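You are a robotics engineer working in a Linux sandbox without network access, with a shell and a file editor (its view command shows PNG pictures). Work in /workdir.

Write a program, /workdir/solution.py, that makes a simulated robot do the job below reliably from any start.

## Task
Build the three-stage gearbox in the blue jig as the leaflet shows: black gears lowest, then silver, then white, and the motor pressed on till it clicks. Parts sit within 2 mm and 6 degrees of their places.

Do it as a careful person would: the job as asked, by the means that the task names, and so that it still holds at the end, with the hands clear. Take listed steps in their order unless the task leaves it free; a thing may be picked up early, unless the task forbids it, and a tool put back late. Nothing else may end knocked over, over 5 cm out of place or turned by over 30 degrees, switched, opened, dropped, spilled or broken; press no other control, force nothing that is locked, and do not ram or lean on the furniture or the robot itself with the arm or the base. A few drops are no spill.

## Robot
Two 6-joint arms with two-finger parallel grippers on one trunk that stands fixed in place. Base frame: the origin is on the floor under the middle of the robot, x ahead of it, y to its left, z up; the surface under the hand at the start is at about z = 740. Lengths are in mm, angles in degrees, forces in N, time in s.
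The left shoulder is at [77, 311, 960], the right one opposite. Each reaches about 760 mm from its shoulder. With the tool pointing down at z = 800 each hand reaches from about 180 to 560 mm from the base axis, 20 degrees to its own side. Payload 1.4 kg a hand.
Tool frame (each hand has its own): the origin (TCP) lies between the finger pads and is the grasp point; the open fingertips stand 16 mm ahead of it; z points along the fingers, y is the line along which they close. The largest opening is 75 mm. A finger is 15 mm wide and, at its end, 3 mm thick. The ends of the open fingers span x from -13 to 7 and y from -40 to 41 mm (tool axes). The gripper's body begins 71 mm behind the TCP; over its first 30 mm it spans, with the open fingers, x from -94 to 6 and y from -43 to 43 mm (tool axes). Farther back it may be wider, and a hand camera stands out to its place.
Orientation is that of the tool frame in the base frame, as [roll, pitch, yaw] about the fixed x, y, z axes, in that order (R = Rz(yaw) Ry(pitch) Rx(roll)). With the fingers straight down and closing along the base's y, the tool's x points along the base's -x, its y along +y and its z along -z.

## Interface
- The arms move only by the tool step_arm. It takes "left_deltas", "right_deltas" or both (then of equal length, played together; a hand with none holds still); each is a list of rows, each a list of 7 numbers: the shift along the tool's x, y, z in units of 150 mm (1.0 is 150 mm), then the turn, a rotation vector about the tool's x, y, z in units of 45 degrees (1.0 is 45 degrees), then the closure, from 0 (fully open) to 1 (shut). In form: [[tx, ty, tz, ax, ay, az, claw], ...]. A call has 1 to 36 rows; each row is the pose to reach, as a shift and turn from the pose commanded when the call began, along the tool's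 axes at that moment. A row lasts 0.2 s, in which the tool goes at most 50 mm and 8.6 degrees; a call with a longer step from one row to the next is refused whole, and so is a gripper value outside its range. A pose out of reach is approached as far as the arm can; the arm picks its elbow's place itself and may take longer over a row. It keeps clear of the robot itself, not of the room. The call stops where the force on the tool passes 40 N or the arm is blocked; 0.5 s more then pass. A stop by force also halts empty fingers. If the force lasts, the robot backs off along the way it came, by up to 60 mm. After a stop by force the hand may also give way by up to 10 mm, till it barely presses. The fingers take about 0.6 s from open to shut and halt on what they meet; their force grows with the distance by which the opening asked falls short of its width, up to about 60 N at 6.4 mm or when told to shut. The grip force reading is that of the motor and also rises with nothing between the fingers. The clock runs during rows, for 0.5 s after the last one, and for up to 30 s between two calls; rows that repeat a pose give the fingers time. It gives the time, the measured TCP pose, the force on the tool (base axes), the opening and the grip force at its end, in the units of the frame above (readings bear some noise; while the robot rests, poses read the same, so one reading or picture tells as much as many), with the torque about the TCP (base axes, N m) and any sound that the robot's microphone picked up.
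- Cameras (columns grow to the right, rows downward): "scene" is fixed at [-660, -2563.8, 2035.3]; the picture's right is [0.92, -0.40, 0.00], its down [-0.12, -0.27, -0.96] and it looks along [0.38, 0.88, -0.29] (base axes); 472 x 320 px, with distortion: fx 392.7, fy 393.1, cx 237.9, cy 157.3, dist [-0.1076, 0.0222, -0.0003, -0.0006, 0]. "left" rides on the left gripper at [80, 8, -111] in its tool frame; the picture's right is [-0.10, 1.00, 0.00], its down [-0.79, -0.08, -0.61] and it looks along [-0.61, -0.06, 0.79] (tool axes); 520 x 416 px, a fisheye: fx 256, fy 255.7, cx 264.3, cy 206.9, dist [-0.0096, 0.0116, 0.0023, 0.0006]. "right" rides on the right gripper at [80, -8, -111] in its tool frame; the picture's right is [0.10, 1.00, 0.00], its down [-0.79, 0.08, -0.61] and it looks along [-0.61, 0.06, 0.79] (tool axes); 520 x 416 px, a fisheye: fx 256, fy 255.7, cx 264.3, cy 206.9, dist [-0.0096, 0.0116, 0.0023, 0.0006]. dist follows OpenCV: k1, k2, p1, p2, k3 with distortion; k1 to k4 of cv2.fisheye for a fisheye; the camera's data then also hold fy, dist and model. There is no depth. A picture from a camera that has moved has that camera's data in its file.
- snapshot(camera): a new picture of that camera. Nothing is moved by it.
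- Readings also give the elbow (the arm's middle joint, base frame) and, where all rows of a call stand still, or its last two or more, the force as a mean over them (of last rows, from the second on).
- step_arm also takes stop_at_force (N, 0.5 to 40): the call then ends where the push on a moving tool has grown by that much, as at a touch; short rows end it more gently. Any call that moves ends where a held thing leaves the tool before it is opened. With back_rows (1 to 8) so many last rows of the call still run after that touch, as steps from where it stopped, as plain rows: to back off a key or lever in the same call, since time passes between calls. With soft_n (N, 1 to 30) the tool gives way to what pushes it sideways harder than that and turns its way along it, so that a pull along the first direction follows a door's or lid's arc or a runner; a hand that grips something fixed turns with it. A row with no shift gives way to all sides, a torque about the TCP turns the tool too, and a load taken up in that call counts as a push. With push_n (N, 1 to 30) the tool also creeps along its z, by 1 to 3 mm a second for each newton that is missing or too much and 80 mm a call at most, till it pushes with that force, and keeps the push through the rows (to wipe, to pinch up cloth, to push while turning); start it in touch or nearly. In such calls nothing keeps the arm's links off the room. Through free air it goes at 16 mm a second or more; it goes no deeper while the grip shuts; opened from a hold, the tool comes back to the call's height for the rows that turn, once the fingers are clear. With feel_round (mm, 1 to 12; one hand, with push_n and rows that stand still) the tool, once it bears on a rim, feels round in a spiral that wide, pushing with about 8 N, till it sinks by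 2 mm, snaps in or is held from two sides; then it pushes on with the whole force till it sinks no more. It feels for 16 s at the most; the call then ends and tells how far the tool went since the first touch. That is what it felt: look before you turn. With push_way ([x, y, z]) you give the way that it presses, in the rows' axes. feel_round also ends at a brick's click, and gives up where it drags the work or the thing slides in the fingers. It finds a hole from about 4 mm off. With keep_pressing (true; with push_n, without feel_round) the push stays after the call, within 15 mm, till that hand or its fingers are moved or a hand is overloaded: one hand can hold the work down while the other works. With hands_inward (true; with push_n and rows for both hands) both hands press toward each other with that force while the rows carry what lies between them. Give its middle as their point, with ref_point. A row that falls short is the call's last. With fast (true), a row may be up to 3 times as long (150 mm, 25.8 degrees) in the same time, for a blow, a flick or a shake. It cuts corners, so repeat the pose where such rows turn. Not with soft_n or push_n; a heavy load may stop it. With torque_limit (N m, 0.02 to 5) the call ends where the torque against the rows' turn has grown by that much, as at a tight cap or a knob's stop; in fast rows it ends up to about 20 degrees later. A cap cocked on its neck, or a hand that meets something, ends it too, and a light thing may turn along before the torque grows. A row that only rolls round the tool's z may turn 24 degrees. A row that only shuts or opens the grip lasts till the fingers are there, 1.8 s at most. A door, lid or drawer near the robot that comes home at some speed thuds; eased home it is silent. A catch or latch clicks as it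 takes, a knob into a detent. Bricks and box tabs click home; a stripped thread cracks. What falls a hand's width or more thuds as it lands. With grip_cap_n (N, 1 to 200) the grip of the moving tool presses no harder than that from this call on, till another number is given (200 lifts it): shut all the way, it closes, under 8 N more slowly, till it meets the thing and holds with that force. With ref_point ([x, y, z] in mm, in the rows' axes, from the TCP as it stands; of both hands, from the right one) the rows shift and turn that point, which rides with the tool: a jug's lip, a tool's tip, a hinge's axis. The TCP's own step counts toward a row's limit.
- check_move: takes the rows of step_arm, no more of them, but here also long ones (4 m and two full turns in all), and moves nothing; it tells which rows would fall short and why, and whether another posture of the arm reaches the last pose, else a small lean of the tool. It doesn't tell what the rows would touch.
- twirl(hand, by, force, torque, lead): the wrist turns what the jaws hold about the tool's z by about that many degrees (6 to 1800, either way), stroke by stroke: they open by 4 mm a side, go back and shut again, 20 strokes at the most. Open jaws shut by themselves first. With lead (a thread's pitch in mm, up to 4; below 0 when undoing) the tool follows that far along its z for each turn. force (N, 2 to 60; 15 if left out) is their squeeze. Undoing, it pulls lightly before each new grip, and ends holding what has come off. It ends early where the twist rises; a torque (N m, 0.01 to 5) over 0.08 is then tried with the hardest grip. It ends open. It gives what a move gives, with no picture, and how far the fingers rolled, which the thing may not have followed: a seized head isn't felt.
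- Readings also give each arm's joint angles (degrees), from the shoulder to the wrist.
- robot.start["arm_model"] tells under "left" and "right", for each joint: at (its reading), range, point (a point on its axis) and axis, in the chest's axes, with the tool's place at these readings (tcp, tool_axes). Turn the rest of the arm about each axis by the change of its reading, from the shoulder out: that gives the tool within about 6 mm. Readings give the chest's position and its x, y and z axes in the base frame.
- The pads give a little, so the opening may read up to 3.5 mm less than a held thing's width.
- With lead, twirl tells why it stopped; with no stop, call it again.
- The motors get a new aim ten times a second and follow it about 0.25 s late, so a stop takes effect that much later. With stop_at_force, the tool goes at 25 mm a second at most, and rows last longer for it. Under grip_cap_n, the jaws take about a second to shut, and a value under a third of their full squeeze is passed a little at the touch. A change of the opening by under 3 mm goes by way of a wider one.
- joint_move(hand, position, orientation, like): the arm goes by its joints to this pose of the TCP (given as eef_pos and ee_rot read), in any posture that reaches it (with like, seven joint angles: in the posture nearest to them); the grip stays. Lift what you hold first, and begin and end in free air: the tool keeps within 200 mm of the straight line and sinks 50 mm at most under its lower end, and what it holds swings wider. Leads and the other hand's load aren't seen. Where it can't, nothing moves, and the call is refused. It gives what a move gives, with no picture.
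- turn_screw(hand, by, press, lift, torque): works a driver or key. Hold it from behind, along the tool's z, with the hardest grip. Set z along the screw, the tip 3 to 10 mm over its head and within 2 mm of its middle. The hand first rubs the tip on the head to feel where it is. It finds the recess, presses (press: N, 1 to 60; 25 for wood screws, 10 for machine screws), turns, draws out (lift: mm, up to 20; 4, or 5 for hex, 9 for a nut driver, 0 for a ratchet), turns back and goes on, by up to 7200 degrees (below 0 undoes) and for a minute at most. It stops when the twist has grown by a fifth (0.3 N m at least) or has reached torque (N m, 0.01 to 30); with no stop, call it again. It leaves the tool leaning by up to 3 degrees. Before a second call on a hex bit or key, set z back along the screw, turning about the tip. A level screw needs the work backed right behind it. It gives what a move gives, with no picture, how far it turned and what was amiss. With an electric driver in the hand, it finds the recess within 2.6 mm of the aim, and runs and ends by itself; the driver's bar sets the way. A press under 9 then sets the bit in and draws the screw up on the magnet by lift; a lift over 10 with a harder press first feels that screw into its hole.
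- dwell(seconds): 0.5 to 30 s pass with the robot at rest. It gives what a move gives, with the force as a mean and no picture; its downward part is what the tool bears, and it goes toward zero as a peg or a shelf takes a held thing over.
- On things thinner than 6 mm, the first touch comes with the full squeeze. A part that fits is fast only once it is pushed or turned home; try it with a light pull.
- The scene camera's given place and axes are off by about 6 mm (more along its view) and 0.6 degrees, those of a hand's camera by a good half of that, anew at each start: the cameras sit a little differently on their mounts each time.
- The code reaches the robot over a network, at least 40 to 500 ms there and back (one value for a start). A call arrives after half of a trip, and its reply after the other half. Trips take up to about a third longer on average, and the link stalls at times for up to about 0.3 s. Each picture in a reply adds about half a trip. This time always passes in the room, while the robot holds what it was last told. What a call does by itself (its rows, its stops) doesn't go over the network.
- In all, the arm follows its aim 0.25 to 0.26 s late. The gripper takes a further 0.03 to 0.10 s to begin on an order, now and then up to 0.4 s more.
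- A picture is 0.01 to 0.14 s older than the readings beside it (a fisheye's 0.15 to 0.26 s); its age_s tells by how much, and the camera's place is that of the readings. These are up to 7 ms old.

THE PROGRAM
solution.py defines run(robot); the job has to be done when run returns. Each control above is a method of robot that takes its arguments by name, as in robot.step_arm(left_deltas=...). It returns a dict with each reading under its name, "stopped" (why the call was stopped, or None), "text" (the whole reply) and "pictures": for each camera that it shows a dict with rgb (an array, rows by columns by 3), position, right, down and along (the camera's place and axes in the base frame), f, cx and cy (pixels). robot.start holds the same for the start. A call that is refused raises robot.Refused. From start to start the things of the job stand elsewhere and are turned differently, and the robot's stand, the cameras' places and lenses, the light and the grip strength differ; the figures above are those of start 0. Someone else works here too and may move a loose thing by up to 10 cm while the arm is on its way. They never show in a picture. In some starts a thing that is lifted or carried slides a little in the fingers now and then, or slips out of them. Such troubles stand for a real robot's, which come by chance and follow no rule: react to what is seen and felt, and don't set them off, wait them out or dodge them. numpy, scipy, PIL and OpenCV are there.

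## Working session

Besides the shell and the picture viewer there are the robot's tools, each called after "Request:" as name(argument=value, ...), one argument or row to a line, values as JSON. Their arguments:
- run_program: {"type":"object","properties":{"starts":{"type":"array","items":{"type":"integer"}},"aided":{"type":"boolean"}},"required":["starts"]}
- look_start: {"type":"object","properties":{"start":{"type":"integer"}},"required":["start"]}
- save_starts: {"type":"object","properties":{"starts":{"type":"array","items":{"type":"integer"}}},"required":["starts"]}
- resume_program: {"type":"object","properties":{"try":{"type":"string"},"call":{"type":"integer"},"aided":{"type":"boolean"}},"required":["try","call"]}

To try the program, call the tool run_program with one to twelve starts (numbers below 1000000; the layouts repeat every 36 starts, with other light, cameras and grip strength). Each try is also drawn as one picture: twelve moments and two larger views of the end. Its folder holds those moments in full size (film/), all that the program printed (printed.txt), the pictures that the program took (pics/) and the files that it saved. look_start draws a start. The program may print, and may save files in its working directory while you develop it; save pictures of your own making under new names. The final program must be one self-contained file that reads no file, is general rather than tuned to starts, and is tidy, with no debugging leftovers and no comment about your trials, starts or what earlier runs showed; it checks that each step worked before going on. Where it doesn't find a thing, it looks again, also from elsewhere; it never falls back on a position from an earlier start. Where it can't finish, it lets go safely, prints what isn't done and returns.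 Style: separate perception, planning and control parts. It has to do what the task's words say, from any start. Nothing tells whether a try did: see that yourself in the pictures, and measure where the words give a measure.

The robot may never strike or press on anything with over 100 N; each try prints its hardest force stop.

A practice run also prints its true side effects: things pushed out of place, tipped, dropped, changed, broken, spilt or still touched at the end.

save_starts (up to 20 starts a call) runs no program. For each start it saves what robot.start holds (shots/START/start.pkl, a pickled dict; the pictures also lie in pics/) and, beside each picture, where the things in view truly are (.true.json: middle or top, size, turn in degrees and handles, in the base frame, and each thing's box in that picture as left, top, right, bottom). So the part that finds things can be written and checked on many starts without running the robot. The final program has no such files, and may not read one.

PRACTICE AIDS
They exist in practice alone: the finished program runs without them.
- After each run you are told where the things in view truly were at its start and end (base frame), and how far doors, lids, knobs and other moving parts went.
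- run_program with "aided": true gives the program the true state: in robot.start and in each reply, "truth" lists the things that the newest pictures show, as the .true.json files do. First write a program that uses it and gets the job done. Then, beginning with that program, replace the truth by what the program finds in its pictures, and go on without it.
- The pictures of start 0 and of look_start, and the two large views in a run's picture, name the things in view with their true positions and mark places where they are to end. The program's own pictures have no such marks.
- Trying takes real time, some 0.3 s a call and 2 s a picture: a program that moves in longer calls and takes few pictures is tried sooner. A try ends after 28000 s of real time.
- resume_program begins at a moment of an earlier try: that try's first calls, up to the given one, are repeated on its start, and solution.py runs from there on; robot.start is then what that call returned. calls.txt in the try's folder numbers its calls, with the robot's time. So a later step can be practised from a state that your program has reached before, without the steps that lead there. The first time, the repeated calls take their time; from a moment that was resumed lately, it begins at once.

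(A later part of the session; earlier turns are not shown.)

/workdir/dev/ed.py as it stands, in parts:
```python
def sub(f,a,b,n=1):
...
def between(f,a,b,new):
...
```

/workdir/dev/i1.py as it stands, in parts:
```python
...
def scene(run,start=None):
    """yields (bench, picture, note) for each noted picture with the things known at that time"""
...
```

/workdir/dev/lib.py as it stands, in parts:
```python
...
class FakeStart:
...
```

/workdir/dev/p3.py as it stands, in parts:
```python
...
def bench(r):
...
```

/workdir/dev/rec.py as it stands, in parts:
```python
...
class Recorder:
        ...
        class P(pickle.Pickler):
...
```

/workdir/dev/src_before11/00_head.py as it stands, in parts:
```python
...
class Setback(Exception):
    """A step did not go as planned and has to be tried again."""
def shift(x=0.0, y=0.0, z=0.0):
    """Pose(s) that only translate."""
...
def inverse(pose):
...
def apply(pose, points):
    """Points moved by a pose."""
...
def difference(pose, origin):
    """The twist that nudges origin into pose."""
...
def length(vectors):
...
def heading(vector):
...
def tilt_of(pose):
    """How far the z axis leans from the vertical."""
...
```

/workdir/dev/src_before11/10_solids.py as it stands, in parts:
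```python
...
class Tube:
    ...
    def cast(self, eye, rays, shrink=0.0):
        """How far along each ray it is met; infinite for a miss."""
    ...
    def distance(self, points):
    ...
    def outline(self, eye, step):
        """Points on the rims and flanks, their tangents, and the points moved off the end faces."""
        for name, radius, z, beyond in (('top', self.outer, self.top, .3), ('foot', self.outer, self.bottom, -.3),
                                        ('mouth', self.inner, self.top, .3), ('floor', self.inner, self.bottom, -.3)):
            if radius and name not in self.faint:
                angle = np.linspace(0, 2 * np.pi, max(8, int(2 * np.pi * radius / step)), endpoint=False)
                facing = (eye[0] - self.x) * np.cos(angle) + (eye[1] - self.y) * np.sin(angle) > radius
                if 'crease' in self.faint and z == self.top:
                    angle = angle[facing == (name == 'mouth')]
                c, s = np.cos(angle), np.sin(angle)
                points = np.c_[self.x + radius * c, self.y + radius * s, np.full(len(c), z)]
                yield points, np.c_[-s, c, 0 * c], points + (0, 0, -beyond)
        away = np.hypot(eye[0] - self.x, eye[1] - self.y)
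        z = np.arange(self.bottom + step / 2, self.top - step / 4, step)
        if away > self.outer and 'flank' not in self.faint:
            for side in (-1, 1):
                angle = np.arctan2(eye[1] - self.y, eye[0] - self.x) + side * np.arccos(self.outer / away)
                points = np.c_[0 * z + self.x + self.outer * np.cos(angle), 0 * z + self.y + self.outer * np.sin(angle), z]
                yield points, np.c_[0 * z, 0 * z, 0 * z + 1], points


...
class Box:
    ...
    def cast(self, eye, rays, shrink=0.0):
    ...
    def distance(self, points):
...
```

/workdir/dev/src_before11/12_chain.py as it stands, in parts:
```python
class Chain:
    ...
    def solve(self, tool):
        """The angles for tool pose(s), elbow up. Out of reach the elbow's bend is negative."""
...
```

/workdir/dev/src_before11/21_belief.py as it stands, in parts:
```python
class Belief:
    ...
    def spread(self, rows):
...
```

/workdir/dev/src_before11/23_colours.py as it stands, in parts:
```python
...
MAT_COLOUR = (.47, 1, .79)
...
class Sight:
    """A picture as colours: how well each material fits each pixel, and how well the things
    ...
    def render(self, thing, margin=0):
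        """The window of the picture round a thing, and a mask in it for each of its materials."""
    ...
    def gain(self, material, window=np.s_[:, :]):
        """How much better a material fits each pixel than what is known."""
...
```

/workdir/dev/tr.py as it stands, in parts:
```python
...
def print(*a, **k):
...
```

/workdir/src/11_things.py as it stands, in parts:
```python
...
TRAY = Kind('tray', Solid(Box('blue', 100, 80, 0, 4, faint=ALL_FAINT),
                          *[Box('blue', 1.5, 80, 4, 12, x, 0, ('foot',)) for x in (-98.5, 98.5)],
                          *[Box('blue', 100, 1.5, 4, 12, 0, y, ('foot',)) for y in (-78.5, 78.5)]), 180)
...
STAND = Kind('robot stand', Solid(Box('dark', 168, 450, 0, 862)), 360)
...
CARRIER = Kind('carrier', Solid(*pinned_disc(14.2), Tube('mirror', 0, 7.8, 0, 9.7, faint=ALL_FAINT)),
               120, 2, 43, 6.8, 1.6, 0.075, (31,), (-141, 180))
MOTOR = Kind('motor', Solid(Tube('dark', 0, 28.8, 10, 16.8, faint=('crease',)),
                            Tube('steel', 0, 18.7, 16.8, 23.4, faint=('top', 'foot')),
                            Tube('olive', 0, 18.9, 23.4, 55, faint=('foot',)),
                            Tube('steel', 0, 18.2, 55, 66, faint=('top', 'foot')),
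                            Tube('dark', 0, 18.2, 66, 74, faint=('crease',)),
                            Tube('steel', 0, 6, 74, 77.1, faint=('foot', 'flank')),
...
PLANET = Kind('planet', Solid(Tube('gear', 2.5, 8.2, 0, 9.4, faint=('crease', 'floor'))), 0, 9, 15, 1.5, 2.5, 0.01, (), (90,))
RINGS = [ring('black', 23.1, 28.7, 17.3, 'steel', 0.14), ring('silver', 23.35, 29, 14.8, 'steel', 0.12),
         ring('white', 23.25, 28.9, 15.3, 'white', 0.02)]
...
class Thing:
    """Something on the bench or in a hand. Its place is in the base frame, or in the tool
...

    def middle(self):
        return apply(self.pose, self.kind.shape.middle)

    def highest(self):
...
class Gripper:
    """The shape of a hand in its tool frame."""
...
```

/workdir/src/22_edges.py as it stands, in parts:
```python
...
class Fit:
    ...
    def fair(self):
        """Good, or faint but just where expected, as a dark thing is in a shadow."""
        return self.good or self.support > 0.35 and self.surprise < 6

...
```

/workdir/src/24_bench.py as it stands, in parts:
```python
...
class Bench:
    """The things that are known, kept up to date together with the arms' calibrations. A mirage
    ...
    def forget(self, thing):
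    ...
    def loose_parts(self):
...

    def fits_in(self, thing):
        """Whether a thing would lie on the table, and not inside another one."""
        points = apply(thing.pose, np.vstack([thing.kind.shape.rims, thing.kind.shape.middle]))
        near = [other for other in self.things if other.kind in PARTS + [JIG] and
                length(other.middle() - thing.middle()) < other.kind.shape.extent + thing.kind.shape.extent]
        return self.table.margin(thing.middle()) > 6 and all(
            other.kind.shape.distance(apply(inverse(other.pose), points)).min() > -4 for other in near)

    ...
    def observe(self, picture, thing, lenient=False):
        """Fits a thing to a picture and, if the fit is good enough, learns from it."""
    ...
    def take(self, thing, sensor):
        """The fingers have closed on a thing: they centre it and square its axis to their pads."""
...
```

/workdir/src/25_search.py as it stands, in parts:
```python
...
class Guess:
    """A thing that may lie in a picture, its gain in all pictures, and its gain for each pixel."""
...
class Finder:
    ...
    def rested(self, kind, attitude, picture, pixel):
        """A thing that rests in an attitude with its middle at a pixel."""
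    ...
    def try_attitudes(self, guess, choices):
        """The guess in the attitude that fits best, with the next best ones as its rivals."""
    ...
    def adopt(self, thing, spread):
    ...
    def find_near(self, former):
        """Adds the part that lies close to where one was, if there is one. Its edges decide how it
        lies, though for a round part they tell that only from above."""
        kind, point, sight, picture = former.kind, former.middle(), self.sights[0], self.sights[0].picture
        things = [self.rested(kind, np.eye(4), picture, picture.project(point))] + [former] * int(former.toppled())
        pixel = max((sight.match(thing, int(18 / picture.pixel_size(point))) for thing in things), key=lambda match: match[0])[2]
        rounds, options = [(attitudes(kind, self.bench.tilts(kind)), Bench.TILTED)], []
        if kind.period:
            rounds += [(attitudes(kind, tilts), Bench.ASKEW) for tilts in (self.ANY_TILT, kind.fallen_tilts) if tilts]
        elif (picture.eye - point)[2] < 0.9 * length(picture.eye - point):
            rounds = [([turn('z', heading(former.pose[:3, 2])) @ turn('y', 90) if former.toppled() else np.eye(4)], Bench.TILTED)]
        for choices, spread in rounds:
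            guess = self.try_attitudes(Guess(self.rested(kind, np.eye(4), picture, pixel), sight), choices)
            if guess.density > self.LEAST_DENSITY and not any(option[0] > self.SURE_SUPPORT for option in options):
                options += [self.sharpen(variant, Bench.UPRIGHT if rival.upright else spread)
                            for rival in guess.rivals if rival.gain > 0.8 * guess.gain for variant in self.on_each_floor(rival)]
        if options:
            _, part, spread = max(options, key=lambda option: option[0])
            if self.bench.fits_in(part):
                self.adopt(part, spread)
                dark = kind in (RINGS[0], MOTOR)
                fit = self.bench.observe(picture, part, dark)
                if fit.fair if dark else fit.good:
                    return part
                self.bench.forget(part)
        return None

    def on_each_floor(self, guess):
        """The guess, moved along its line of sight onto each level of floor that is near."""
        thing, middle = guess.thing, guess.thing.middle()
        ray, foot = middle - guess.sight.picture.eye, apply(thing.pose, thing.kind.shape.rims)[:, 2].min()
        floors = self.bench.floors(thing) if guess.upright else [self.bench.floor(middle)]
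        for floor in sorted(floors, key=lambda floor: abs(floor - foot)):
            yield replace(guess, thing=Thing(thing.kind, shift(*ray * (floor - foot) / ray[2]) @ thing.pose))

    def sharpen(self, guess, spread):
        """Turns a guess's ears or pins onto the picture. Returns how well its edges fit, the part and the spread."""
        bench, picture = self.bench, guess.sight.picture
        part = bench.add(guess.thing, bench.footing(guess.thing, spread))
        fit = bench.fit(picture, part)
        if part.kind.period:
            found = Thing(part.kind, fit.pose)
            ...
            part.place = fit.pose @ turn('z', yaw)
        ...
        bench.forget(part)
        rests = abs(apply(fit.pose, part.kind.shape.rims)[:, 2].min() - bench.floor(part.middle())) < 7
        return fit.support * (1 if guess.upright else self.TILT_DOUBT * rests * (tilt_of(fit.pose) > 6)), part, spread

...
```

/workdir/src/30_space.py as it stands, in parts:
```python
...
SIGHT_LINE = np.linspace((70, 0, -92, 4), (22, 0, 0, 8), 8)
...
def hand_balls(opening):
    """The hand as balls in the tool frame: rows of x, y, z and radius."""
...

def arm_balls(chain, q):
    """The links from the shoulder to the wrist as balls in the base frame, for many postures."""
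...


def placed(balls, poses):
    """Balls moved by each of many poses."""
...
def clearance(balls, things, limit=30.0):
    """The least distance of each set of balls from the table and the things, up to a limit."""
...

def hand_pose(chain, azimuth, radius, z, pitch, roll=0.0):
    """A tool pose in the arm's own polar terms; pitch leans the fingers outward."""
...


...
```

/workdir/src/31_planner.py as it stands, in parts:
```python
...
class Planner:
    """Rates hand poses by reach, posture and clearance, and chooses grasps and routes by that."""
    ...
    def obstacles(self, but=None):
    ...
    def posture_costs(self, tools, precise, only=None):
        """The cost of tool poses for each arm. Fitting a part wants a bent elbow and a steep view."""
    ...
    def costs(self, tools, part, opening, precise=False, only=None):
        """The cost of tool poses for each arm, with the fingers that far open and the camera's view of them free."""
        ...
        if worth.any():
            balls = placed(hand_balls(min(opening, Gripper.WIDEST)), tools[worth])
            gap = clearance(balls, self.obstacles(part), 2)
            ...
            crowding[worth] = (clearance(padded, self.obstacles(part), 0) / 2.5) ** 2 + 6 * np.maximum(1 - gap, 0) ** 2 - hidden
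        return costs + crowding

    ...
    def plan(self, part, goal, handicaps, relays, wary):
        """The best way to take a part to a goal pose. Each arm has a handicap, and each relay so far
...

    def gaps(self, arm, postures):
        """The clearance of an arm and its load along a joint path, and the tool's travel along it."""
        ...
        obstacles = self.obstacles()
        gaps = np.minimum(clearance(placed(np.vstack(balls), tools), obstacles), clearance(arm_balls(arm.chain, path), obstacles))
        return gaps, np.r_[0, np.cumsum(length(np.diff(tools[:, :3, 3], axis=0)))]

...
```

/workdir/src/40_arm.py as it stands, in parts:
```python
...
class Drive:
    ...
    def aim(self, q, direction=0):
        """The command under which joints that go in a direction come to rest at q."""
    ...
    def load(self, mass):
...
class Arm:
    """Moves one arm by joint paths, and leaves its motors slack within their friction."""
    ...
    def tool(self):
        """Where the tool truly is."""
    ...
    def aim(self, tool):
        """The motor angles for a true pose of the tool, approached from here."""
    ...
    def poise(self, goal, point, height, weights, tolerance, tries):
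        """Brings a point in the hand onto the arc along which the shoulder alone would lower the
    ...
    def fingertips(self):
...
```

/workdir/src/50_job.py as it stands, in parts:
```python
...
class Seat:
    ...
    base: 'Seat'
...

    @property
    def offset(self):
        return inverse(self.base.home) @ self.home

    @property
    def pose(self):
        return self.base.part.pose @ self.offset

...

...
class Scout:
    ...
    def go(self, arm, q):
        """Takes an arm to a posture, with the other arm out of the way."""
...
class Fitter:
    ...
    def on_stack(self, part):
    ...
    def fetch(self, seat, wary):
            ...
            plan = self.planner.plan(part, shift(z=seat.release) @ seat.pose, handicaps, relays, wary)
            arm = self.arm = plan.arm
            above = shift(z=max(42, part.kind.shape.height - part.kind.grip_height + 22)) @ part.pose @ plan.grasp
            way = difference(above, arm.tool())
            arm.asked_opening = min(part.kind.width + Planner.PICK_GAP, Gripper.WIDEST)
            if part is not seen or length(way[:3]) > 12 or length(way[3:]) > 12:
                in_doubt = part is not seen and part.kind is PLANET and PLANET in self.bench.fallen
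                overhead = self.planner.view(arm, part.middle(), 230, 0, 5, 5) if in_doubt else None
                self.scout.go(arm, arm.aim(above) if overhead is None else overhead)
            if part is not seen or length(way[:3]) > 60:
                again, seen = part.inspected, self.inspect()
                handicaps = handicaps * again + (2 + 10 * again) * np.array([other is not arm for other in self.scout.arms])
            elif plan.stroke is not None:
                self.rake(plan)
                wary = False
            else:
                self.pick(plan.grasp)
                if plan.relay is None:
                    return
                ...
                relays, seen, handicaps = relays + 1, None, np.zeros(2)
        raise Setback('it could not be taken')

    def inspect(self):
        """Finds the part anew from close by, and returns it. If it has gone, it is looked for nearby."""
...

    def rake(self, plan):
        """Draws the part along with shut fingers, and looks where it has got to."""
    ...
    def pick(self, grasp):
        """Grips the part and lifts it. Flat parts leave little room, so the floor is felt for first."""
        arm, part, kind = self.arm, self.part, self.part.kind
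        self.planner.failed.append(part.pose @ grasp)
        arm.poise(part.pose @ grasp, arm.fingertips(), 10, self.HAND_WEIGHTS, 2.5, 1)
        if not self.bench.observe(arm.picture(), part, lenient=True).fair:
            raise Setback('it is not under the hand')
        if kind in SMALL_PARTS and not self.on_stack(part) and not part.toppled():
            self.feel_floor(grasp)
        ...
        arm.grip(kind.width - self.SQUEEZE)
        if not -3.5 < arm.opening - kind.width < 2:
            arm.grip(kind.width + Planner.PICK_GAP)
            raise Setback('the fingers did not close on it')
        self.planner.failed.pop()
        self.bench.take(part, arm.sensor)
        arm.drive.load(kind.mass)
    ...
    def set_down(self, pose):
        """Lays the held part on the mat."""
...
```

```bash
cd /workdir; cp -r src dev/src_before13; cat dev/ed.py; cat > dev/e13.py <<'E'
from ed import *
sub('10_solids.py', "if 'crease' in self.faint and z == self.top:", "if 'crease' in self.faint and z == self.top < eye[2]:")
sub('22_edges.py', "self.support > 0.35 and self.surprise < 6", "self.support > 0.28 and self.surprise < 6")
sub('24_bench.py', '''    def fits_in(self, thing):''', '''    def hidden_share(self, eye, part):
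        """How much of a part other things hide from a point."""
        rays = apply(part.pose, part.kind.shape.rims) - eye
        hits = [other.kind.shape.cast(apply(inverse(other.pose), eye), rays @ other.pose[:3, :3], 0.5)[0]
                for other in self.things if other is not part]
        return np.mean(np.min(hits, 0) < 1)

    def fits_in(self, thing):''')
sub('25_search.py', "if guess.density > self.LEAST_DENSITY and not any(", "if guess.density > self.LEAST_DENSITY / 2 and not any(")
between('25_search.py', "        if options:\n            _, part, spread", "    def on_each_floor", '''        support, part, spread = max(options, key=lambda option: option[0], default=(0, None, None))
        if support and self.bench.fits_in(part):
            self.adopt(part, spread)
            fit = self.bench.observe(picture, part, part.dark)
            if fit.fair if part.dark else fit.good:
                return part
            self.bench.forget(part)
        return None

''')
sub('25_search.py', '''        """Turns a guess's ears or pins onto the picture. Returns how well its edges fit, the part and the spread."""''',
 '''        """Turns a guess's ears or pins onto the picture. Returns how well its edges fit, the part and
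        the spread. Where the colours are in doubt, only a sure fit counts."""''')
sub('25_search.py', '''        rests = abs(apply''', '''        support = fit.support * (guess.density > self.LEAST_DENSITY or fit.support > self.SURE_SUPPORT)
        rests = abs(apply''')
sub('25_search.py', "return fit.support * (1 if guess.upright", "return support * (1 if guess.upright")
sub('11_things.py', '''    def middle(self):
        return apply(self.pose, self.kind.shape.middle)
''', '''    @property
    def dark(self):
        return self.kind in (RINGS[0], MOTOR) or self.shade < -0.7

    def middle(self):
        return apply(self.pose, self.kind.shape.middle)
''')
sub('30_space.py', '''def arm_balls(''', '''def sweep_balls(width, opening):
    """The room that the fingertips pass through as they close on a part."""
    ways = np.arange(width / 2 + 1.5, opening / 2, 2.5)
    return np.array([(x, y, z, 1.5) for x in (-1.5, 2, 5.5) for y in (*ways, *-ways) for z in (14.5, 11, 7.5)])


def arm_balls(''')
sub('30_space.py', '''def hand_pose(''', '''def stand_clearance(tools):
    """The hand's distance from the robot's stand. The robot itself reckons with wide open fingers."""
    balls = placed(hand_balls(Gripper.WIDEST), tools)
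    return (STAND.shape.distance(balls[..., :3]) - balls[..., 3]).min(-1)


def hand_pose(''')
between('31_planner.py', "            balls = placed(hand_balls(min(opening, Gripper.WIDEST)), tools[worth])", "        return costs + crowding", '''            tools, obstacles, hand = tools[worth], self.obstacles(part), hand_balls(min(opening, Gripper.WIDEST))
            gap = clearance(placed(np.vstack([hand, sweep_balls(part.kind.width, opening)]), tools), obstacles, 2)
            padded = placed(hand, shift(z=4) @ tools)
            padded[..., 3] += np.clip(4.5 + 0.3 * (Gripper.TIP - hand[:, 2]), 3, 11)
            crowding[worth] = (6 * np.maximum(1 - gap, 0) ** 2 + (clearance(padded, obstacles, 0) / 2.5) ** 2
                               - 2 * clearance(placed(SIGHT_LINE, shift(z=10) @ tools), obstacles, 0)
                               + np.maximum(8 - stand_clearance(tools), 0) ** 2 / 4)
''')
sub('31_planner.py', '''    def gaps(self, arm, postures):''', '''    def clear_view(self, arm, part):
        """A posture with a view of a part from above, or from a side if something is in the way."""
        views = [self.view(arm, part.middle(), 230, roll, 5, 22 if roll else 5) for roll in (0, 50, -50, 90, -90)]
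        return min((q for q in views if q is not None), default=None, key=lambda q: max(
            0.1, self.bench.hidden_share((arm.chain.tool(q) @ arm.sensor.mount)[:3, 3], part)))

    def gaps(self, arm, postures):''')
sub('31_planner.py', '''        gaps = np.minimum(clearance(placed(np.vstack(balls), tools), obstacles), clearance(arm_balls(arm.chain, path), obstacles))
''', '''        gaps = np.min([clearance(placed(np.vstack(balls), tools), obstacles), stand_clearance(tools),
                       clearance(arm_balls(arm.chain, path), obstacles)], 0)
''')
between('50_job.py', "            arm = self.arm = plan.arm\n", "        raise Setback('it could not be taken')", '''            arm = self.arm = plan.arm
            self.planner.failed.append(part.pose @ plan.grasp)
            if self.approach(plan.grasp, unseen=part is not seen):
                again, seen = part.inspected, self.inspect()
                handicaps = handicaps * again + (2 + 10 * again) * np.array([other is not arm for other in self.scout.arms])
            elif plan.stroke is not None:
                self.rake(plan)
                wary = False
            else:
                self.pick(plan.grasp)
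                if plan.relay is not None:
                    self.set_down(plan.relay)
                    relays, seen, handicaps = relays + 1, None, np.zeros(2)
            self.planner.failed.pop()
            if self.holding:
                return
''')
sub('50_job.py', '''    def inspect(self):''', '''    def approach(self, grasp, unseen):
        """Takes the hand over the part, and returns whether a look at it is due. A part that is
        hidden from there, or a gear that may lie on its side, is first looked at from elsewhere."""
        arm, part, kind = self.arm, self.part, self.part.kind
        above = shift(z=max(42, kind.shape.height - kind.grip_height + 22)) @ part.pose @ grasp
        way = difference(above, arm.tool())
        arm.asked_opening = min(kind.width + Planner.PICK_GAP, Gripper.WIDEST)
        hidden = not self.on_stack(part) and self.bench.hidden_share((above @ arm.sensor.mount)[:3, 3], part) > 0.4
        in_doubt = unseen and (hidden or kind is PLANET and kind in self.bench.fallen)
        view = self.planner.clear_view(arm, part) if in_doubt else None
        if unseen or length(way[:3]) > 12 or length(way[3:]) > 12:
            self.scout.go(arm, arm.aim(above) if view is None else view)
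        return unseen or length(way[:3]) > 60 and not hidden

    def inspect(self):''')
sub('50_job.py', '''        self.planner.failed.append(part.pose @ grasp)
        arm.poise(part.pose @ grasp, arm.fingertips(), 10, self.HAND_WEIGHTS, 2.5, 1)
        if not self.bench.observe(arm.picture(), part, lenient=True).fair:
''', '''        arm.poise(part.pose @ grasp, arm.fingertips(), 10, self.HAND_WEIGHTS, 2.5, 1)
        picture = arm.picture()
        if not self.bench.observe(picture, part, lenient=True).fair and self.bench.hidden_share(picture.eye, part) < 0.5:
''')
sub('50_job.py', "        self.planner.failed.pop()\n        self.bench.take(", "        self.bench.take(")
sub('50_job.py', "< arm.opening - kind.width < 2:", "< arm.opening - kind.width < 0.8:")
E
cd dev; python3 e13.py; python3 lint.py | grep -v unused; python3 j1.py 033_start128 543 | tail -n +2| cut -c1-200; python3 j1.py 033_start127 319 | tail -n +2| cut -c1-200; cat p4.py
```

```text
def sub(f,a,b,n=1):
    f=f'/workdir/{f}.py' if '/' in f else f'/workdir/src/{f}.py'; s=open(f).read(); assert s.count(a)>=1,(f,a); open(f,'w').write(s.replace(a,b) if n==0 else s.replace(a,b,n))
def between(f,a,b,new):
    f=f'/workdir/{f}.py' if '/' in f else f'/workdir/src/{f}.py'; s=open(f).read(); i=s.index(a); j=s.index(b,i+1) if b else len(s); open(f,'w').write(s[:i]+new+s[j:])
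once: ['run']
attrs: {'stop', 'Refused'}
long: []
att [349.91  11.38 753.75] 30.999999999999993 929.9818 0.6685135
att [349.05  10.96 753.73] 29.99999999999999 940.9675 0.64889044
att [351.57  12.25 755.58] 141.0 91.576965 0.087462075
None
att [195.49 -72.78 744.7 ] 0.0 934.4841 2.8928103
  sharp 0.31 [195.49 -72.78 744.7 ] 0.0 True
None
from i1 import *
run='031_start77'
for n,make in scene(run):
    if n['tag']=='inspect' and n['call']>420 and n['call']<500:
        b,p=make(); st=load(run)[0]; arms=[Arm(FakeStart(st),k,b.belief) for k in('right','left')]; arms[0].sensor=p.sensor; P=Planner(b,arms)
        print(n['call'],[ (u['name'][:2],u['centre'][:2]) for u in p.truth if 'planet gear' in u['name'] and u['centre'][0]>700])
        t=b.add(Thing(PLANET,n['things'][0][1]),[1]*6)
        for o in b.loose_parts():
            if o is not t and length(o.middle()-t.middle())<12: b.forget(o)
        pl=P.plan(t,b.things[0].pose@shift(z=80),np.zeros(2),0,False); tool=t.pose@pl.grasp
        print(t.pose[:3,3],'pitch %.0f cost %.0f'%(180-tilt_of(tool),pl.cost),pl.stroke is not None,'q',p.sensor.solve(tool).round(0), 'floor q',p.sensor.solve(shift(z=-1.5)@tool).round(0)[2])Traceback (most recent call last):
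  File "/workdir/dev/e13.py", line 2, in <module>
    sub('10_solids.py', "if 'crease' in self.faint and z == self.top:", "if 'crease' in self.faint and z == self.top < eye[2]:")
    ~~~^^^^^^^^^^^^^^^^^^^^^^^^^^^^^^^^^^^^^^^^^^^^^^^^^^^^^^^^^^^^^^^^^^^^^^^^^^^^^^^^^^^^^^^^^^^^^^^^^^^^^^^^^^^^^^^^^^^^^^^^^
  File "/workdir/dev/ed.py", line 2, in sub
    f=f'/workdir/{f}.py' if '/' in f else f'/workdir/src/{f}.py'; s=open(f).read(); assert s.count(a)>=1,(f,a); open(f,'w').write(s.replace(a,b) if n==0 else s.replace(a,b,n))
                                                                    ~~~~^^^
FileNotFoundError: [Errno 2] No such file or directory: '/workdir/src/10_solids.py.py'
```

```bash
cd /workdir/dev; sed -i "s/\.py', /', /" e13.py; python3 e13.py; python3 lint.py | grep -v unused; python3 j1.py 033_start128 543 | tail -n +2| cut -c1-200; python3 j1.py 033_start127 319 | tail -n +2| cut -c1-200
cat > p5.py <<'E'
"""p5.py RUN call kind x y: plan for a part at a place in the scene of a call"""
from i1 import *
def go(run,call,kind,x,y,z=740):
  for n,make in scene(run):
    if n['call']+1==call:
        b,p=make(); st=load(run)[0]; arms=[Arm(FakeStart(st),k,b.belief) for k in('right','left')]; arms[n['arm']=='left'].sensor=p.sensor; P=Planner(b,arms)
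        t=min(b.loose_parts(),key=lambda t:length(t.middle()[:2]-(x,y))); t0=time.time()
        pl=P.plan(t,shift(*b.things[0].pose[:2,3],820),np.zeros(2),0,False); tool=t.pose@pl.grasp; a=pl.arm
        eye=(shift(z=42)@tool@a.sensor.mount)[:3,3]
        print(run,t.kind.name,t.pose[:3,3],a.name,'pitch %.0f cost %.1f closing %.0f'%(180-tilt_of(tool),pl.cost,heading(tool[:3,1])),'rake' if pl.stroke is not None else '','relay' if pl.relay is not None else '','q',a.chain.solve(tool).round(0),'stand %.0f'%stand_clearance(tool[None])[0],'hidden %.2f %.2f'%(b.hidden_share(eye,t),b.hidden_share((shift(z=10)@tool@a.sensor.mount)[:3,3],t)),'tray yaw',[round(heading(u.pose[:3,0])) for u in b.things if u.kind is TRAY],'%.1fs'%(time.time()-t0))
        for roll in (0,50,-50,90,-90):
            q=P.view(a,t.middle(),230,roll,5,22 if roll else 5); print('   view',roll,None if q is None else b.hidden_share((a.chain.tool(q)@a.sensor.mount)[:3,3],t).round(2),end='')
        print()
go('033_start113',507,'',609,-88); go('033_start123',205,'',544,-299); go('033_start122',494,'',389,-326); go('033_start127',319,'',195,-73); go('033_start128',543,'',360,15); go('033_start128',543,'',276,51)
E
python3 p5.py
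```

```text
once: ['run']
attrs: {'Refused', 'stop'}
long: []
att [349.91  11.38 753.75] 30.999999999999993 929.9818 0.6685135
  sharp 0.00 [342.69   3.65 753.57] 32.5811130728955 True
att [349.05  10.96 753.73] 29.99999999999999 940.9675 0.64889044
  sharp 0.00 [346.06  10.37 752.73] 31.21090163780774 True
att [351.57  12.25 755.58] 141.0 91.576965 0.087462075
None
att [195.49 -72.78 744.7 ] 0.0 934.4841 2.8928103
  sharp 0.31 [195.49 -72.78 744.7 ] 0.0 True
Thing(kind=Kind(name='planet', shape=<lib.Solid object at 0x7f7411594e60>, period=0, count=9, width=15, grip_height=1.5, grip_slack=2.5, mass=0.01, tilts=(), fallen_tilts=(90,)), place=array([[  1.  ,
       [  0.  ,   1.  ,   0.  , -73.  ],
       [ -0.  ,  -0.  ,   1.  , 740.01],
       [  0.  ,   0.  ,   0.  ,   1.  ]]), holder=None, shade=np.float64(-1.0830078125), inspected=False, fitted=False)
033_start113 carrier [606.75 -83.81 740.  ] right pitch 29 cost 29.1 closing 120  relay q [21. 67. 39. 46. -4. -8.] stand 304 hidden 0.28 0.43 tray yaw [96] 1.3s
   view 0 0.17   view 50 None   view -50 None   view 90 None   view -90 None
033_start123 planet [ 546.19 -297.75  744.  ] right pitch 22 cost 4.0 closing 10   q [ 3. 58. 53. 66. 22. 83.] stand 295 hidden 0.00 0.00 tray yaw [95] 0.2s
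   view 0 0.0   view 50 0.0   view -50 0.0   view 90 0.0   view -90 0.0Traceback (most recent call last):
  File "/workdir/dev/p5.py", line 14, in <module>
    go('033_start113',507,'',609,-88); go('033_start123',205,'',544,-299); go('033_start122',494,'',389,-326); go('033_start127',319,'',195,-73); go('033_start128',543,'',360,15); go('033_start128',543,'',276,51)
                                                                           ~~^^^^^^^^^^^^^^^^^^^^^^^^^^^^^^^^
  File "/workdir/dev/p5.py", line 8, in go
    pl=P.plan(t,shift(*b.things[0].pose[:2,3],820),np.zeros(2),0,False); tool=t.pose@pl.grasp; a=pl.arm
  File "/workdir/src/31_planner.py", line 93, in plan
    best = min([best] + [self.rake(part, arm) for arm in self.arms], key=lambda plan: plan.cost)
                         ~~~~~~~~~^^^^^^^^^^^
  File "/workdir/src/31_planner.py", line 150, in rake
    costs = self.costs(tools, part, 0, only=arm)[0] + self.posture_costs(shift(*45 * way) @ tools, False, arm)[0] / 4
            ~~~~~~~~~~^^^^^^^^^^^^^^^^^^^^^^^^^^
  File "/workdir/src/31_planner.py", line 58, in costs
    gap = clearance(placed(np.vstack([hand, sweep_balls(part.kind.width, opening)]), tools), obstacles, 2)
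                           ~~~~~~~~~^^^^^^^^^^^^^^^^^^^^^^^^^^^^^^^^^^^^^^^^^^^^^^^
    return _nx.concatenate(arrs, 0, dtype=dtype, casting=casting)
           ~~~~~~~~~~~~~~~^^^^^^^^^^^^^^^^^^^^^^^^^^^^^^^^^^^^^^^
ValueError: all the input array dimensions except for the concatenation axis must match exactly, but along dimension 1, the array at index 0 has size 4 and the array at index 1 has size 0
```

```bash
cd /workdir/dev; python3 - <<'E'
from i1 import *
for run,calls,xy in (('033_start128',(543,546,549,552,10,31),(360,15)),('033_start113',(507,),(609,-88))):
  for n,make in scene(run):
    if n['call']+1 in calls:
        b,p=make(); s=Sight(p); t=Thing(CARRIER,shift(*xy,740)); w,m=s.render(t); m=cv2.erode(m['steel'],np.ones((5,5)))>0
        red, green, blue = cv2.split(p.rgb * np.float32(MAT_COLOUR / p.sensor.mat_colour)); level = (red + green + blue) / 3
        c = np.log(level + .08), (green - red) / (level + .12), (blue - green) / (level + .12)
        print(n['call']+1,[round(float(np.median(x[w][m])),2) for x in c],{k:round(float(np.median(v[w][m])),1) for k,v in s.fits.items() if k in('steel','grey','dark','silver','black on blue','mat')},np.median(s.gain('steel')[w][m]))
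E
```

```text
10 [-0.0, 0.04, 0.08] {'mat': -3.6, 'grey': 6.0, 'silver': 5.0, 'steel': 5.0, 'dark': 3.3, 'black on blue': -0.6} 2.1371455
31 [-0.03, 0.02, 0.07] {'mat': -3.5, 'grey': 5.8, 'silver': 5.3, 'steel': 5.5, 'dark': 3.6, 'black on blue': -0.7} 2.8916187
543 [-0.19, 0.07, 0.16] {'mat': -4.4, 'grey': 3.3, 'silver': 1.3, 'steel': 1.5, 'dark': 1.7, 'black on blue': 0.5} 1.1023312
546 [-0.18, -0.02, 0.08] {'mat': -4.0, 'grey': 4.3, 'silver': 3.8, 'steel': 4.5, 'dark': 3.6, 'black on blue': -0.5} 2.9816153
549 [0.01, 0.04, 0.08] {'mat': -3.6, 'grey': 6.1, 'silver': 5.0, 'steel': 5.0, 'dark': 3.2, 'black on blue': -0.6} 1.9213877
552 [0.04, -0.03, 0.07] {'mat': -3.8, 'grey': 5.6, 'silver': 4.7, 'steel': 5.2, 'dark': 2.9, 'black on blue': -1.1} 2.4127502
507 [0.2, 0.12, -0.02] {'mat': -2.0, 'grey': 4.3, 'silver': 5.7, 'steel': 5.1, 'dark': 2.2, 'black on blue': -1.2} 2.3443198
```

```bash
cd /workdir/dev; cat i11.py; python3 - <<'E'
from ed import *
sub('30_space', "return np.array([(x, y, z, 1.5) for x in (-1.5, 2, 5.5) for y in (*ways, *-ways) for z in (14.5, 11, 7.5)])", "return np.reshape([(1.5, y, z, 1.5) for y in (*ways, *-ways) for z in (14.5, 11, 7.5)], (-1, 4))")
sub('25_search', '''        if kind.period:
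            rounds +=''', '''        if kind.period:
            options.append(self.sharpen(Guess(replace(former), sight), Bench.UPRIGHT if tilt_of(former.pose) < 5 else Bench.ASKEW))
            rounds +=''')
sub('25_search', "if guess.density > self.LEAST_DENSITY / 2 and not any(option[0] > self.SURE_SUPPORT for option in options):", "if guess.density > self.LEAST_DENSITY / 2 and not any(option[0] > self.SURE_SUPPORT for option in options[bool(kind.period):]):")
E
sed -n '/def find_near/,/def on_each_floor/p' ../src/25_search.py
```

```text
"""replay the first survey with the final calibration; compare with truth"""
from i1 import *
cv2.setNumThreads(1)
KN = {'gear cover': COVER, 'ball bearing': BEARING, 'output spindle': SPINDLE, 'planet carrier': CARRIER, 'geared motor': MOTOR, **{k.name + ' gear': k for k in RINGS}, **{c + ' planet gear': PLANET for c in PLANET_SHADES}}
def go(run):
    S=[]; ps=[]; tr={}
    for n,make in scene(run):
        S.append((n,make))
        if n['tag']=='inspect': break
    last={n['arm']:n['values'] for n,_ in S}
    for n,make in S[:12]:
        b,p=make(); p.sensor.values[:]=last[n['arm']]; p.place(); ps.append(p)
        for u in p.truth or []:
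            if u['name'] in KN: tr[(u['name'],tuple(u['centre']))]=u
    b,_=S[-1][1]()
    for t in b.loose_parts(): b.forget(t)
    b.table=Table(); G=Finder(b,ps).find_parts(); K=[g.thing for g in G]; out=[]
    for u in tr.values():
        c=[t for t in K if t.kind is KN[u['name']]]; t=min(c,key=lambda t:length(t.middle()-u['centre']),default=None)
        d=length((t.middle()-u['centre'])[:2]) if t else 999
        if d>14: out.append('%s %s t%.0f: d%.0f'%(u['name'],u['centre'],u['tilt'],d))
    print(run,len(tr),len(K),out,'least margin %.0f'%min(b.table.margin(t.middle()) for t in K),flush=True)
if __name__=='__main__':
    from multiprocessing import Pool
    with Pool(2) as P: P.map(go,sys.argv[1:],1)
    def find_near(self, former):
        """Adds the part that lies close to where one was, if there is one. Its edges decide how it
        lies, though for a round part they tell that only from above."""
        kind, point, sight, picture = former.kind, former.middle(), self.sights[0], self.sights[0].picture
        things = [self.rested(kind, np.eye(4), picture, picture.project(point))] + [former] * int(former.toppled())
        pixel = max((sight.match(thing, int(18 / picture.pixel_size(point))) for thing in things), key=lambda match: match[0])[2]
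        rounds, options = [(attitudes(kind, self.bench.tilts(kind)), Bench.TILTED)], []
        if kind.period:
            options.append(self.sharpen(Guess(replace(former), sight), Bench.UPRIGHT if tilt_of(former.pose) < 5 else Bench.ASKEW))
            rounds += [(attitudes(kind, tilts), Bench.ASKEW) for tilts in (self.ANY_TILT, kind.fallen_tilts) if tilts]
        elif (picture.eye - point)[2] < 0.9 * length(picture.eye - point):
            rounds = [([turn('z', heading(former.pose[:3, 2])) @ turn('y', 90) if former.toppled() else np.eye(4)], Bench.TILTED)]
        for choices, spread in rounds:
            guess = self.try_attitudes(Guess(self.rested(kind, np.eye(4), picture, pixel), sight), choices)
            if guess.density > self.LEAST_DENSITY / 2 and not any(option[0] > self.SURE_SUPPORT for option in options[bool(kind.period):]):
                options += [self.sharpen(variant, Bench.UPRIGHT if rival.upright else spread)
                            for rival in guess.rivals if rival.gain > 0.8 * guess.gain for variant in self.on_each_floor(rival)]
        support, part, spread = max(options, key=lambda option: option[0], default=(0, None, None))
        if support and self.bench.fits_in(part):
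            self.adopt(part, spread)
            fit = self.bench.observe(picture, part, part.dark)
            if fit.fair if part.dark else fit.good:
                return part
            self.bench.forget(part)
        return None

    def on_each_floor(self, guess):
```

```bash
cd /workdir/dev; python3 - <<'E'
from ed import *
sub('25_search', "            options.append(self.sharpen(Guess(replace(former), sight), Bench.UPRIGHT if tilt_of(former.pose) < 5 else Bench.ASKEW))\n", "")
between('25_search', "        for choices, spread in rounds:", "        support, part, spread = max", '''        for choices, spread in rounds:
            guess = self.try_attitudes(Guess(self.rested(kind, np.eye(4), picture, pixel), sight), choices)
            rivals = [rival for rival in guess.rivals if rival.gain > 0.8 * guess.gain and rival.density > self.LEAST_DENSITY / 2]
            options += [self.sharpen(variant, Bench.UPRIGHT if rival.upright else spread)
                        for rival in rivals for variant in self.on_each_floor(rival)]
            if any(option[0] > self.SURE_SUPPORT for option in options):
                break
        else:
            if kind.period:
                options.append(self.sharpen(Guess(Thing(kind, former.pose), sight), Bench.TILTED))
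''')
E
python3 j1.py 033_start128 543 | tail -n +2| cut -c1-100; (time python3 i11.py $(cd ../runs; ls -d 033_* 031_*)) 2>&1 | sort > /tmp/a.txt; cat /tmp/a.txt | cut -c1-250; python3 p5.py
```

```text
att [349.91  11.38 753.75] 30.999999999999993 929.9818 0.6685135
  sharp 0.00 [342.69   3.65 753.57] 32.5811130728955 True
att [349.05  10.96 753.73] 29.99999999999999 940.9675 0.64889044
  sharp 0.00 [346.06  10.37 752.73] 31.21090163780774 True
att [351.57  12.25 755.58] 141.0 91.576965 0.087462075
  sharp 0.83 [360.77  12.84 751.31] 2.86019208860029 True
Thing(kind=Kind(name='carrier', shape=<lib.Solid object at 0x7fe7f7982350>, period=120, count=2, wid
       [  0.01,   1.  ,  -0.  ,  12.91],
       [  0.05,   0.  ,   1.  , 739.91],
       [  0.  ,   0.  ,   0.  ,   1.  ]]), holder=None, shade=np.float64(0.0), inspected=False, fitt

031_start73 17 18 [] least margin 60
031_start74 18 18 [] least margin 49
031_start77 18 18 [] least margin 37
031_start83 18 18 ['silver planet gear [376.0, -251.0, 745.0] t0: d109'] least margin 81
031_start88 16 18 [] least margin 41
031_start89 18 18 [] least margin 32
031_start90 18 18 ['black planet gear [732.0, -419.0, 745.0] t0: d249'] least margin 52
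031_start94 18 18 [] least margin 20
033_start108 18 18 [] least margin 57
033_start111 18 18 [] least margin 50
033_start113 18 18 [] least margin 37
033_start114 17 18 [] least margin 31
033_start116 17 18 [] least margin 39
033_start118 18 18 [] least margin 56
033_start120 18 17 ['white ring gear [225.0, -347.0, 750.0] t0: d999'] least margin 49
033_start122 18 18 ['silver planet gear [681.0, -596.0, 745.0] t0: d149'] least margin 16
033_start123 18 18 [] least margin 45
033_start125 18 18 [] least margin 32
033_start127 18 18 [] least margin 33
033_start128 17 18 [] least margin 27
real	0m55.661s
sys	0m1.421s
user	1m46.338s
033_start113 carrier [606.75 -83.81 740.  ] right pitch 29 cost 29.1 closing 120  relay q [21. 67. 39. 46. -4. -8.] stand 304 hidden 0.28 0.43 tray yaw [96] 1.2s
   view 0 0.17   view 50 None   view -50 None   view 90 None   view -90 None
033_start123 planet [ 546.19 -297.75  744.  ] right pitch 22 cost 4.0 closing 10   q [ 3. 58. 53. 66. 22. 83.] stand 295 hidden 0.00 0.00 tray yaw [95] 0.2s
   view 0 0.0   view 50 0.0   view -50 0.0   view 90 0.0   view -90 0.0
033_start122 planet [ 390.11 -329.74  744.  ] right pitch 0 cost 100.0 closing 85 rake  q [-5. 40. 87. 53.  0.  0.] stand 141 hidden 0.12 0.12 tray yaw [95] 1.5s
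   view 0 0.08   view 50 None   view -50 0.12   view 90 None   view -90 0.04
033_start127 planet [194.43 -73.84 740.  ] right pitch 24 cost 4.2 closing 110   q [ 48.  46.  90.  66. -11.  26.] stand 7 hidden 0.00 0.00 tray yaw [91] 0.3s
   view 0 None   view 50 None   view -50 None   view 90 None   view -90 None
033_start128 carrier [357.9   15.26 740.  ] right pitch 29 cost 6.8 closing 110   q [50. 37. 97. 21. 14. 27.] stand 47 hidden 0.00 0.00 tray yaw [91] 0.4s
   view 0 0.0   view 50 0.0   view -50 0.0   view 90 0.0   view -90 0.0
033_start128 motor [276.61  13.12 772.53] left pitch 35 cost 77.7 closing 175   q [ -26.   38.  105.   50.   33. -113.] stand 53 hidden 0.00 0.00 tray yaw [91] 1.3s
   view 0 0.0   view 50 0.0   view -50 0.0   view 90 0.0   view -90 0.0
```

```bash
cd /workdir/dev; python3 - <<'E'
from ed import *
sub('31_planner', "obstacles), stand_clearance(tools),\n", "obstacles), stand_clearance(tools) + 15,\n")
E
cat > p6.py <<'E'
from i1 import *
for n,make in scene('033_start122'):
    if n['call']+1==497:
        b,p=make(); st=load('033_start122')[0]; arms=[Arm(FakeStart(st),k,b.belief) for k in('right','left')]; arms[n['arm']=='left'].sensor=p.sensor; P=Planner(b,arms)
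        t=min(b.loose_parts(),key=lambda t:length(t.middle()[:2]-(389,-326))); tray=[u for u in b.things if u.kind is TRAY][0]
        print(apply(inverse(tray.pose),t.middle()))
        for dy in (2,1,0,-1,-2,-4):
            u=Thing(PLANET,shift(0,dy)@t.pose); b.things[b.things.index(t)]=u
            c=P.costs(u.pose@P.grasps[PLANET],u,29)+P.fouling[PLANET]; b.things[b.things.index(u)]=t
            print(dy,[(round(c[a].min(),1),P.PITCHES[np.unravel_index(c[a].argmin(),c[a].shape)[0]],P.ANGLES[np.unravel_index(c[a].argmin(),c[a].shape)[1]]) for a in (0,1)])
        pc=P.posture_costs(t.pose@P.grasps[PLANET],False); np.set_printoptions(precision=0); print(P.ANGLES[[7,8,9,10,11,25,26,27,28,29]]); print(pc[0][:9][:,[7,8,9,10,11,25,26,27,28,29]]); print(pc[1][3:12][:,[7,8,9,10,11,25,26,27,28,29]])
E
python3 p6.py; grep -n "plan planet\|take" ../runs/033_start122/trace.txt | tail -8 | cut -c1-150; cat ../src/12_chain.py | head -60
```

```text
[65.97 69.21  8.68]
2 [(np.float64(2.4), np.int64(-17), np.int64(10)), (np.float64(101.9), np.int64(53), np.int64(310))]
1 [(np.float64(2.8), np.int64(-17), np.int64(10)), (np.float64(110.1), np.int64(53), np.int64(310))]
0 [(np.float64(3.2), np.int64(-17), np.int64(10)), (np.float64(121.3), np.int64(53), np.int64(300))]
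-1 [(np.float64(3.8), np.int64(-17), np.int64(10)), (np.float64(129.5), np.int64(53), np.int64(300))]
-2 [(np.float64(4.5), np.int64(-17), np.int64(10)), (np.float64(138.6), np.int64(53), np.int64(300))]
-4 [(np.float64(6.1), np.int64(-17), np.int64(10)), (np.float64(161.0), np.int64(53), np.int64(300))]
[ 70  80  90 100 110 250 260 270 280 290]
[[ 1.  1.  2.  2.  3.  2.  2.  2.  1.  1.]
 [ 1.  1.  2.  2.  3.  2.  2.  1.  1.  1.]
 [ 1.  1.  2.  2.  4.  2.  2.  1.  1.  1.]
 [ 1.  1.  2.  2.  7.  2.  2.  1.  1.  1.]
 [ 1.  2.  2.  3. 12.  4.  2.  2.  1.  1.]
 [ 2.  2.  2.  6. inf  8.  2.  2.  2.  1.]
 [ 2.  2.  3. 11. inf 13.  4.  2.  2.  2.]
 [ 2.  3.  6. inf inf inf  7.  3.  3.  2.]
 [ 3.  4. 11. inf inf inf 13.  4.  3.  3.]]
[[inf inf inf inf inf inf inf inf inf inf]
 [inf inf inf inf inf inf inf inf inf inf]
 [inf inf inf inf inf inf inf inf inf inf]
 [inf inf inf inf inf inf inf inf inf inf]
 [inf inf inf inf inf inf inf inf inf inf]
 [inf inf inf inf inf inf inf inf inf inf]
 [inf inf inf inf inf inf inf inf inf inf]
 [inf inf inf inf inf inf inf inf inf inf]
 [inf inf inf inf inf inf inf inf inf inf]]
592: 666   plan planet 1.08 [ 391.3 -325.5  744. ] yaw -0.0 tilt 0.0 right pitch 8 cost 2.9  
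594: 669   plan planet 1.30 [ 390. -327.  744.] yaw -0.0 tilt 0.0 right pitch 8 cost 6.2  
607: 685   plan planet 1.01 [ 390.7 -324.3  744. ] yaw 0.0 tilt 0.0 right pitch 17 cost 16.6  
609: 688   plan planet 1.12 [ 392.2 -326.   744. ] yaw -0.0 tilt 0.0 right pitch 8 cost 2.0  
611: 691   plan planet 1.06 [ 390.4 -326.4  744. ] yaw -0.0 tilt 0.0 right pitch 17 cost 6.1  
619: 702     take planet tips 0.5
655: 729     take white ring tips 3.1
687: 764     take motor tips 30.0


class Chain:
    """One arm's kinematics, from the robot's own description of it.

    The six angles are the swing, the upper arm's lean from the vertical, the bend of the elbow,
    the wrist's pitch and yaw, and the tool's roll; they mean the same for both arms.
    """
    JOINTS = [0, 1, 3, 4, 5, 6]
    AXES = 'zyyyxz'

    def __init__(self, model, chest):
        points = np.array(model['point'])[self.JOINTS] + chest
        axes = np.array(model['axis'])[self.JOINTS]
        tool = shift(*(model['tcp'] + chest))
        tool[:3, :3] = np.array(model['tool_axes']).T
        wrist = points[5] + tool[:3, 2] * ((points[4] - points[5]) @ tool[:3, 2])
        self.base = np.r_[points[0, :2], points[1, 2]]
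        self.shoulder = length(points[1] - self.base)
        self.upper, self.fore = length(points[2:4] - points[1:3])
        self.link = length(np.cross(wrist - points[3], axes[3]))
        self.offset = tool[:3, :3].T @ (tool[:3, 3] - wrist)
        self.links = [shift(*self.base), shift(x=self.shoulder), shift(z=self.upper),
                      shift(z=self.fore), shift(z=self.link), np.eye(4)]
        angles = self.solve(tool)
        self.sign = np.sign((self.axes(angles)[0] * axes).sum(1))
        self.zero = np.array(model['at'])[self.JOINTS] - self.sign * angles
        ends = self.sign * (np.array(model['range'])[self.JOINTS].T - self.zero)
        self.low, self.high = ends.min(0), ends.max(0)

    def angles(self, reading):
        return self.sign * (np.array(reading)[self.JOINTS] - self.zero)

    def frames(self, q):
        """The poses of the six links and of the tool, for one or many sets of angles."""
        out = [np.eye(4)]
        for j, (link, axis) in enumerate(zip(self.links, self.AXES)):
            out.append(out[-1] @ link @ turn(axis, np.asarray(q)[..., j]))
        return out[1:] + [out[-1] @ shift(*self.offset)]

    def tool(self, q):
        return self.frames(q)[-1]

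    def axes(self, q):
        """The direction of each joint's axis, and a point on it."""
        frames = self.frames(q)[:6]
        return (np.array([f[:3, 'xyz'.index(a)] for f, a in zip(frames, self.AXES)]),
                np.array([f[:3, 3] for f in frames]))

    def jacobian(self, q, point):
        """The twist about a point for one degree of each joint."""
        axes, origins = self.axes(q)
        return np.vstack([np.cross(axes, point - origins).T * RAD, axes.T])

    def solve(self, tool):
        """The angles for tool pose(s), elbow up. Out of reach the elbow's bend is negative."""
        wrist = tool[..., :3, 3] - tool[..., :3, :3] @ self.offset - self.base
        swing = heading(wrist)
        local = turn('z', -swing)[..., :3, :3] @ tool[..., :3, :3]
        pitch = np.arctan2(local[..., 0, 2], local[..., 2, 2]) % (2 * np.pi)
```

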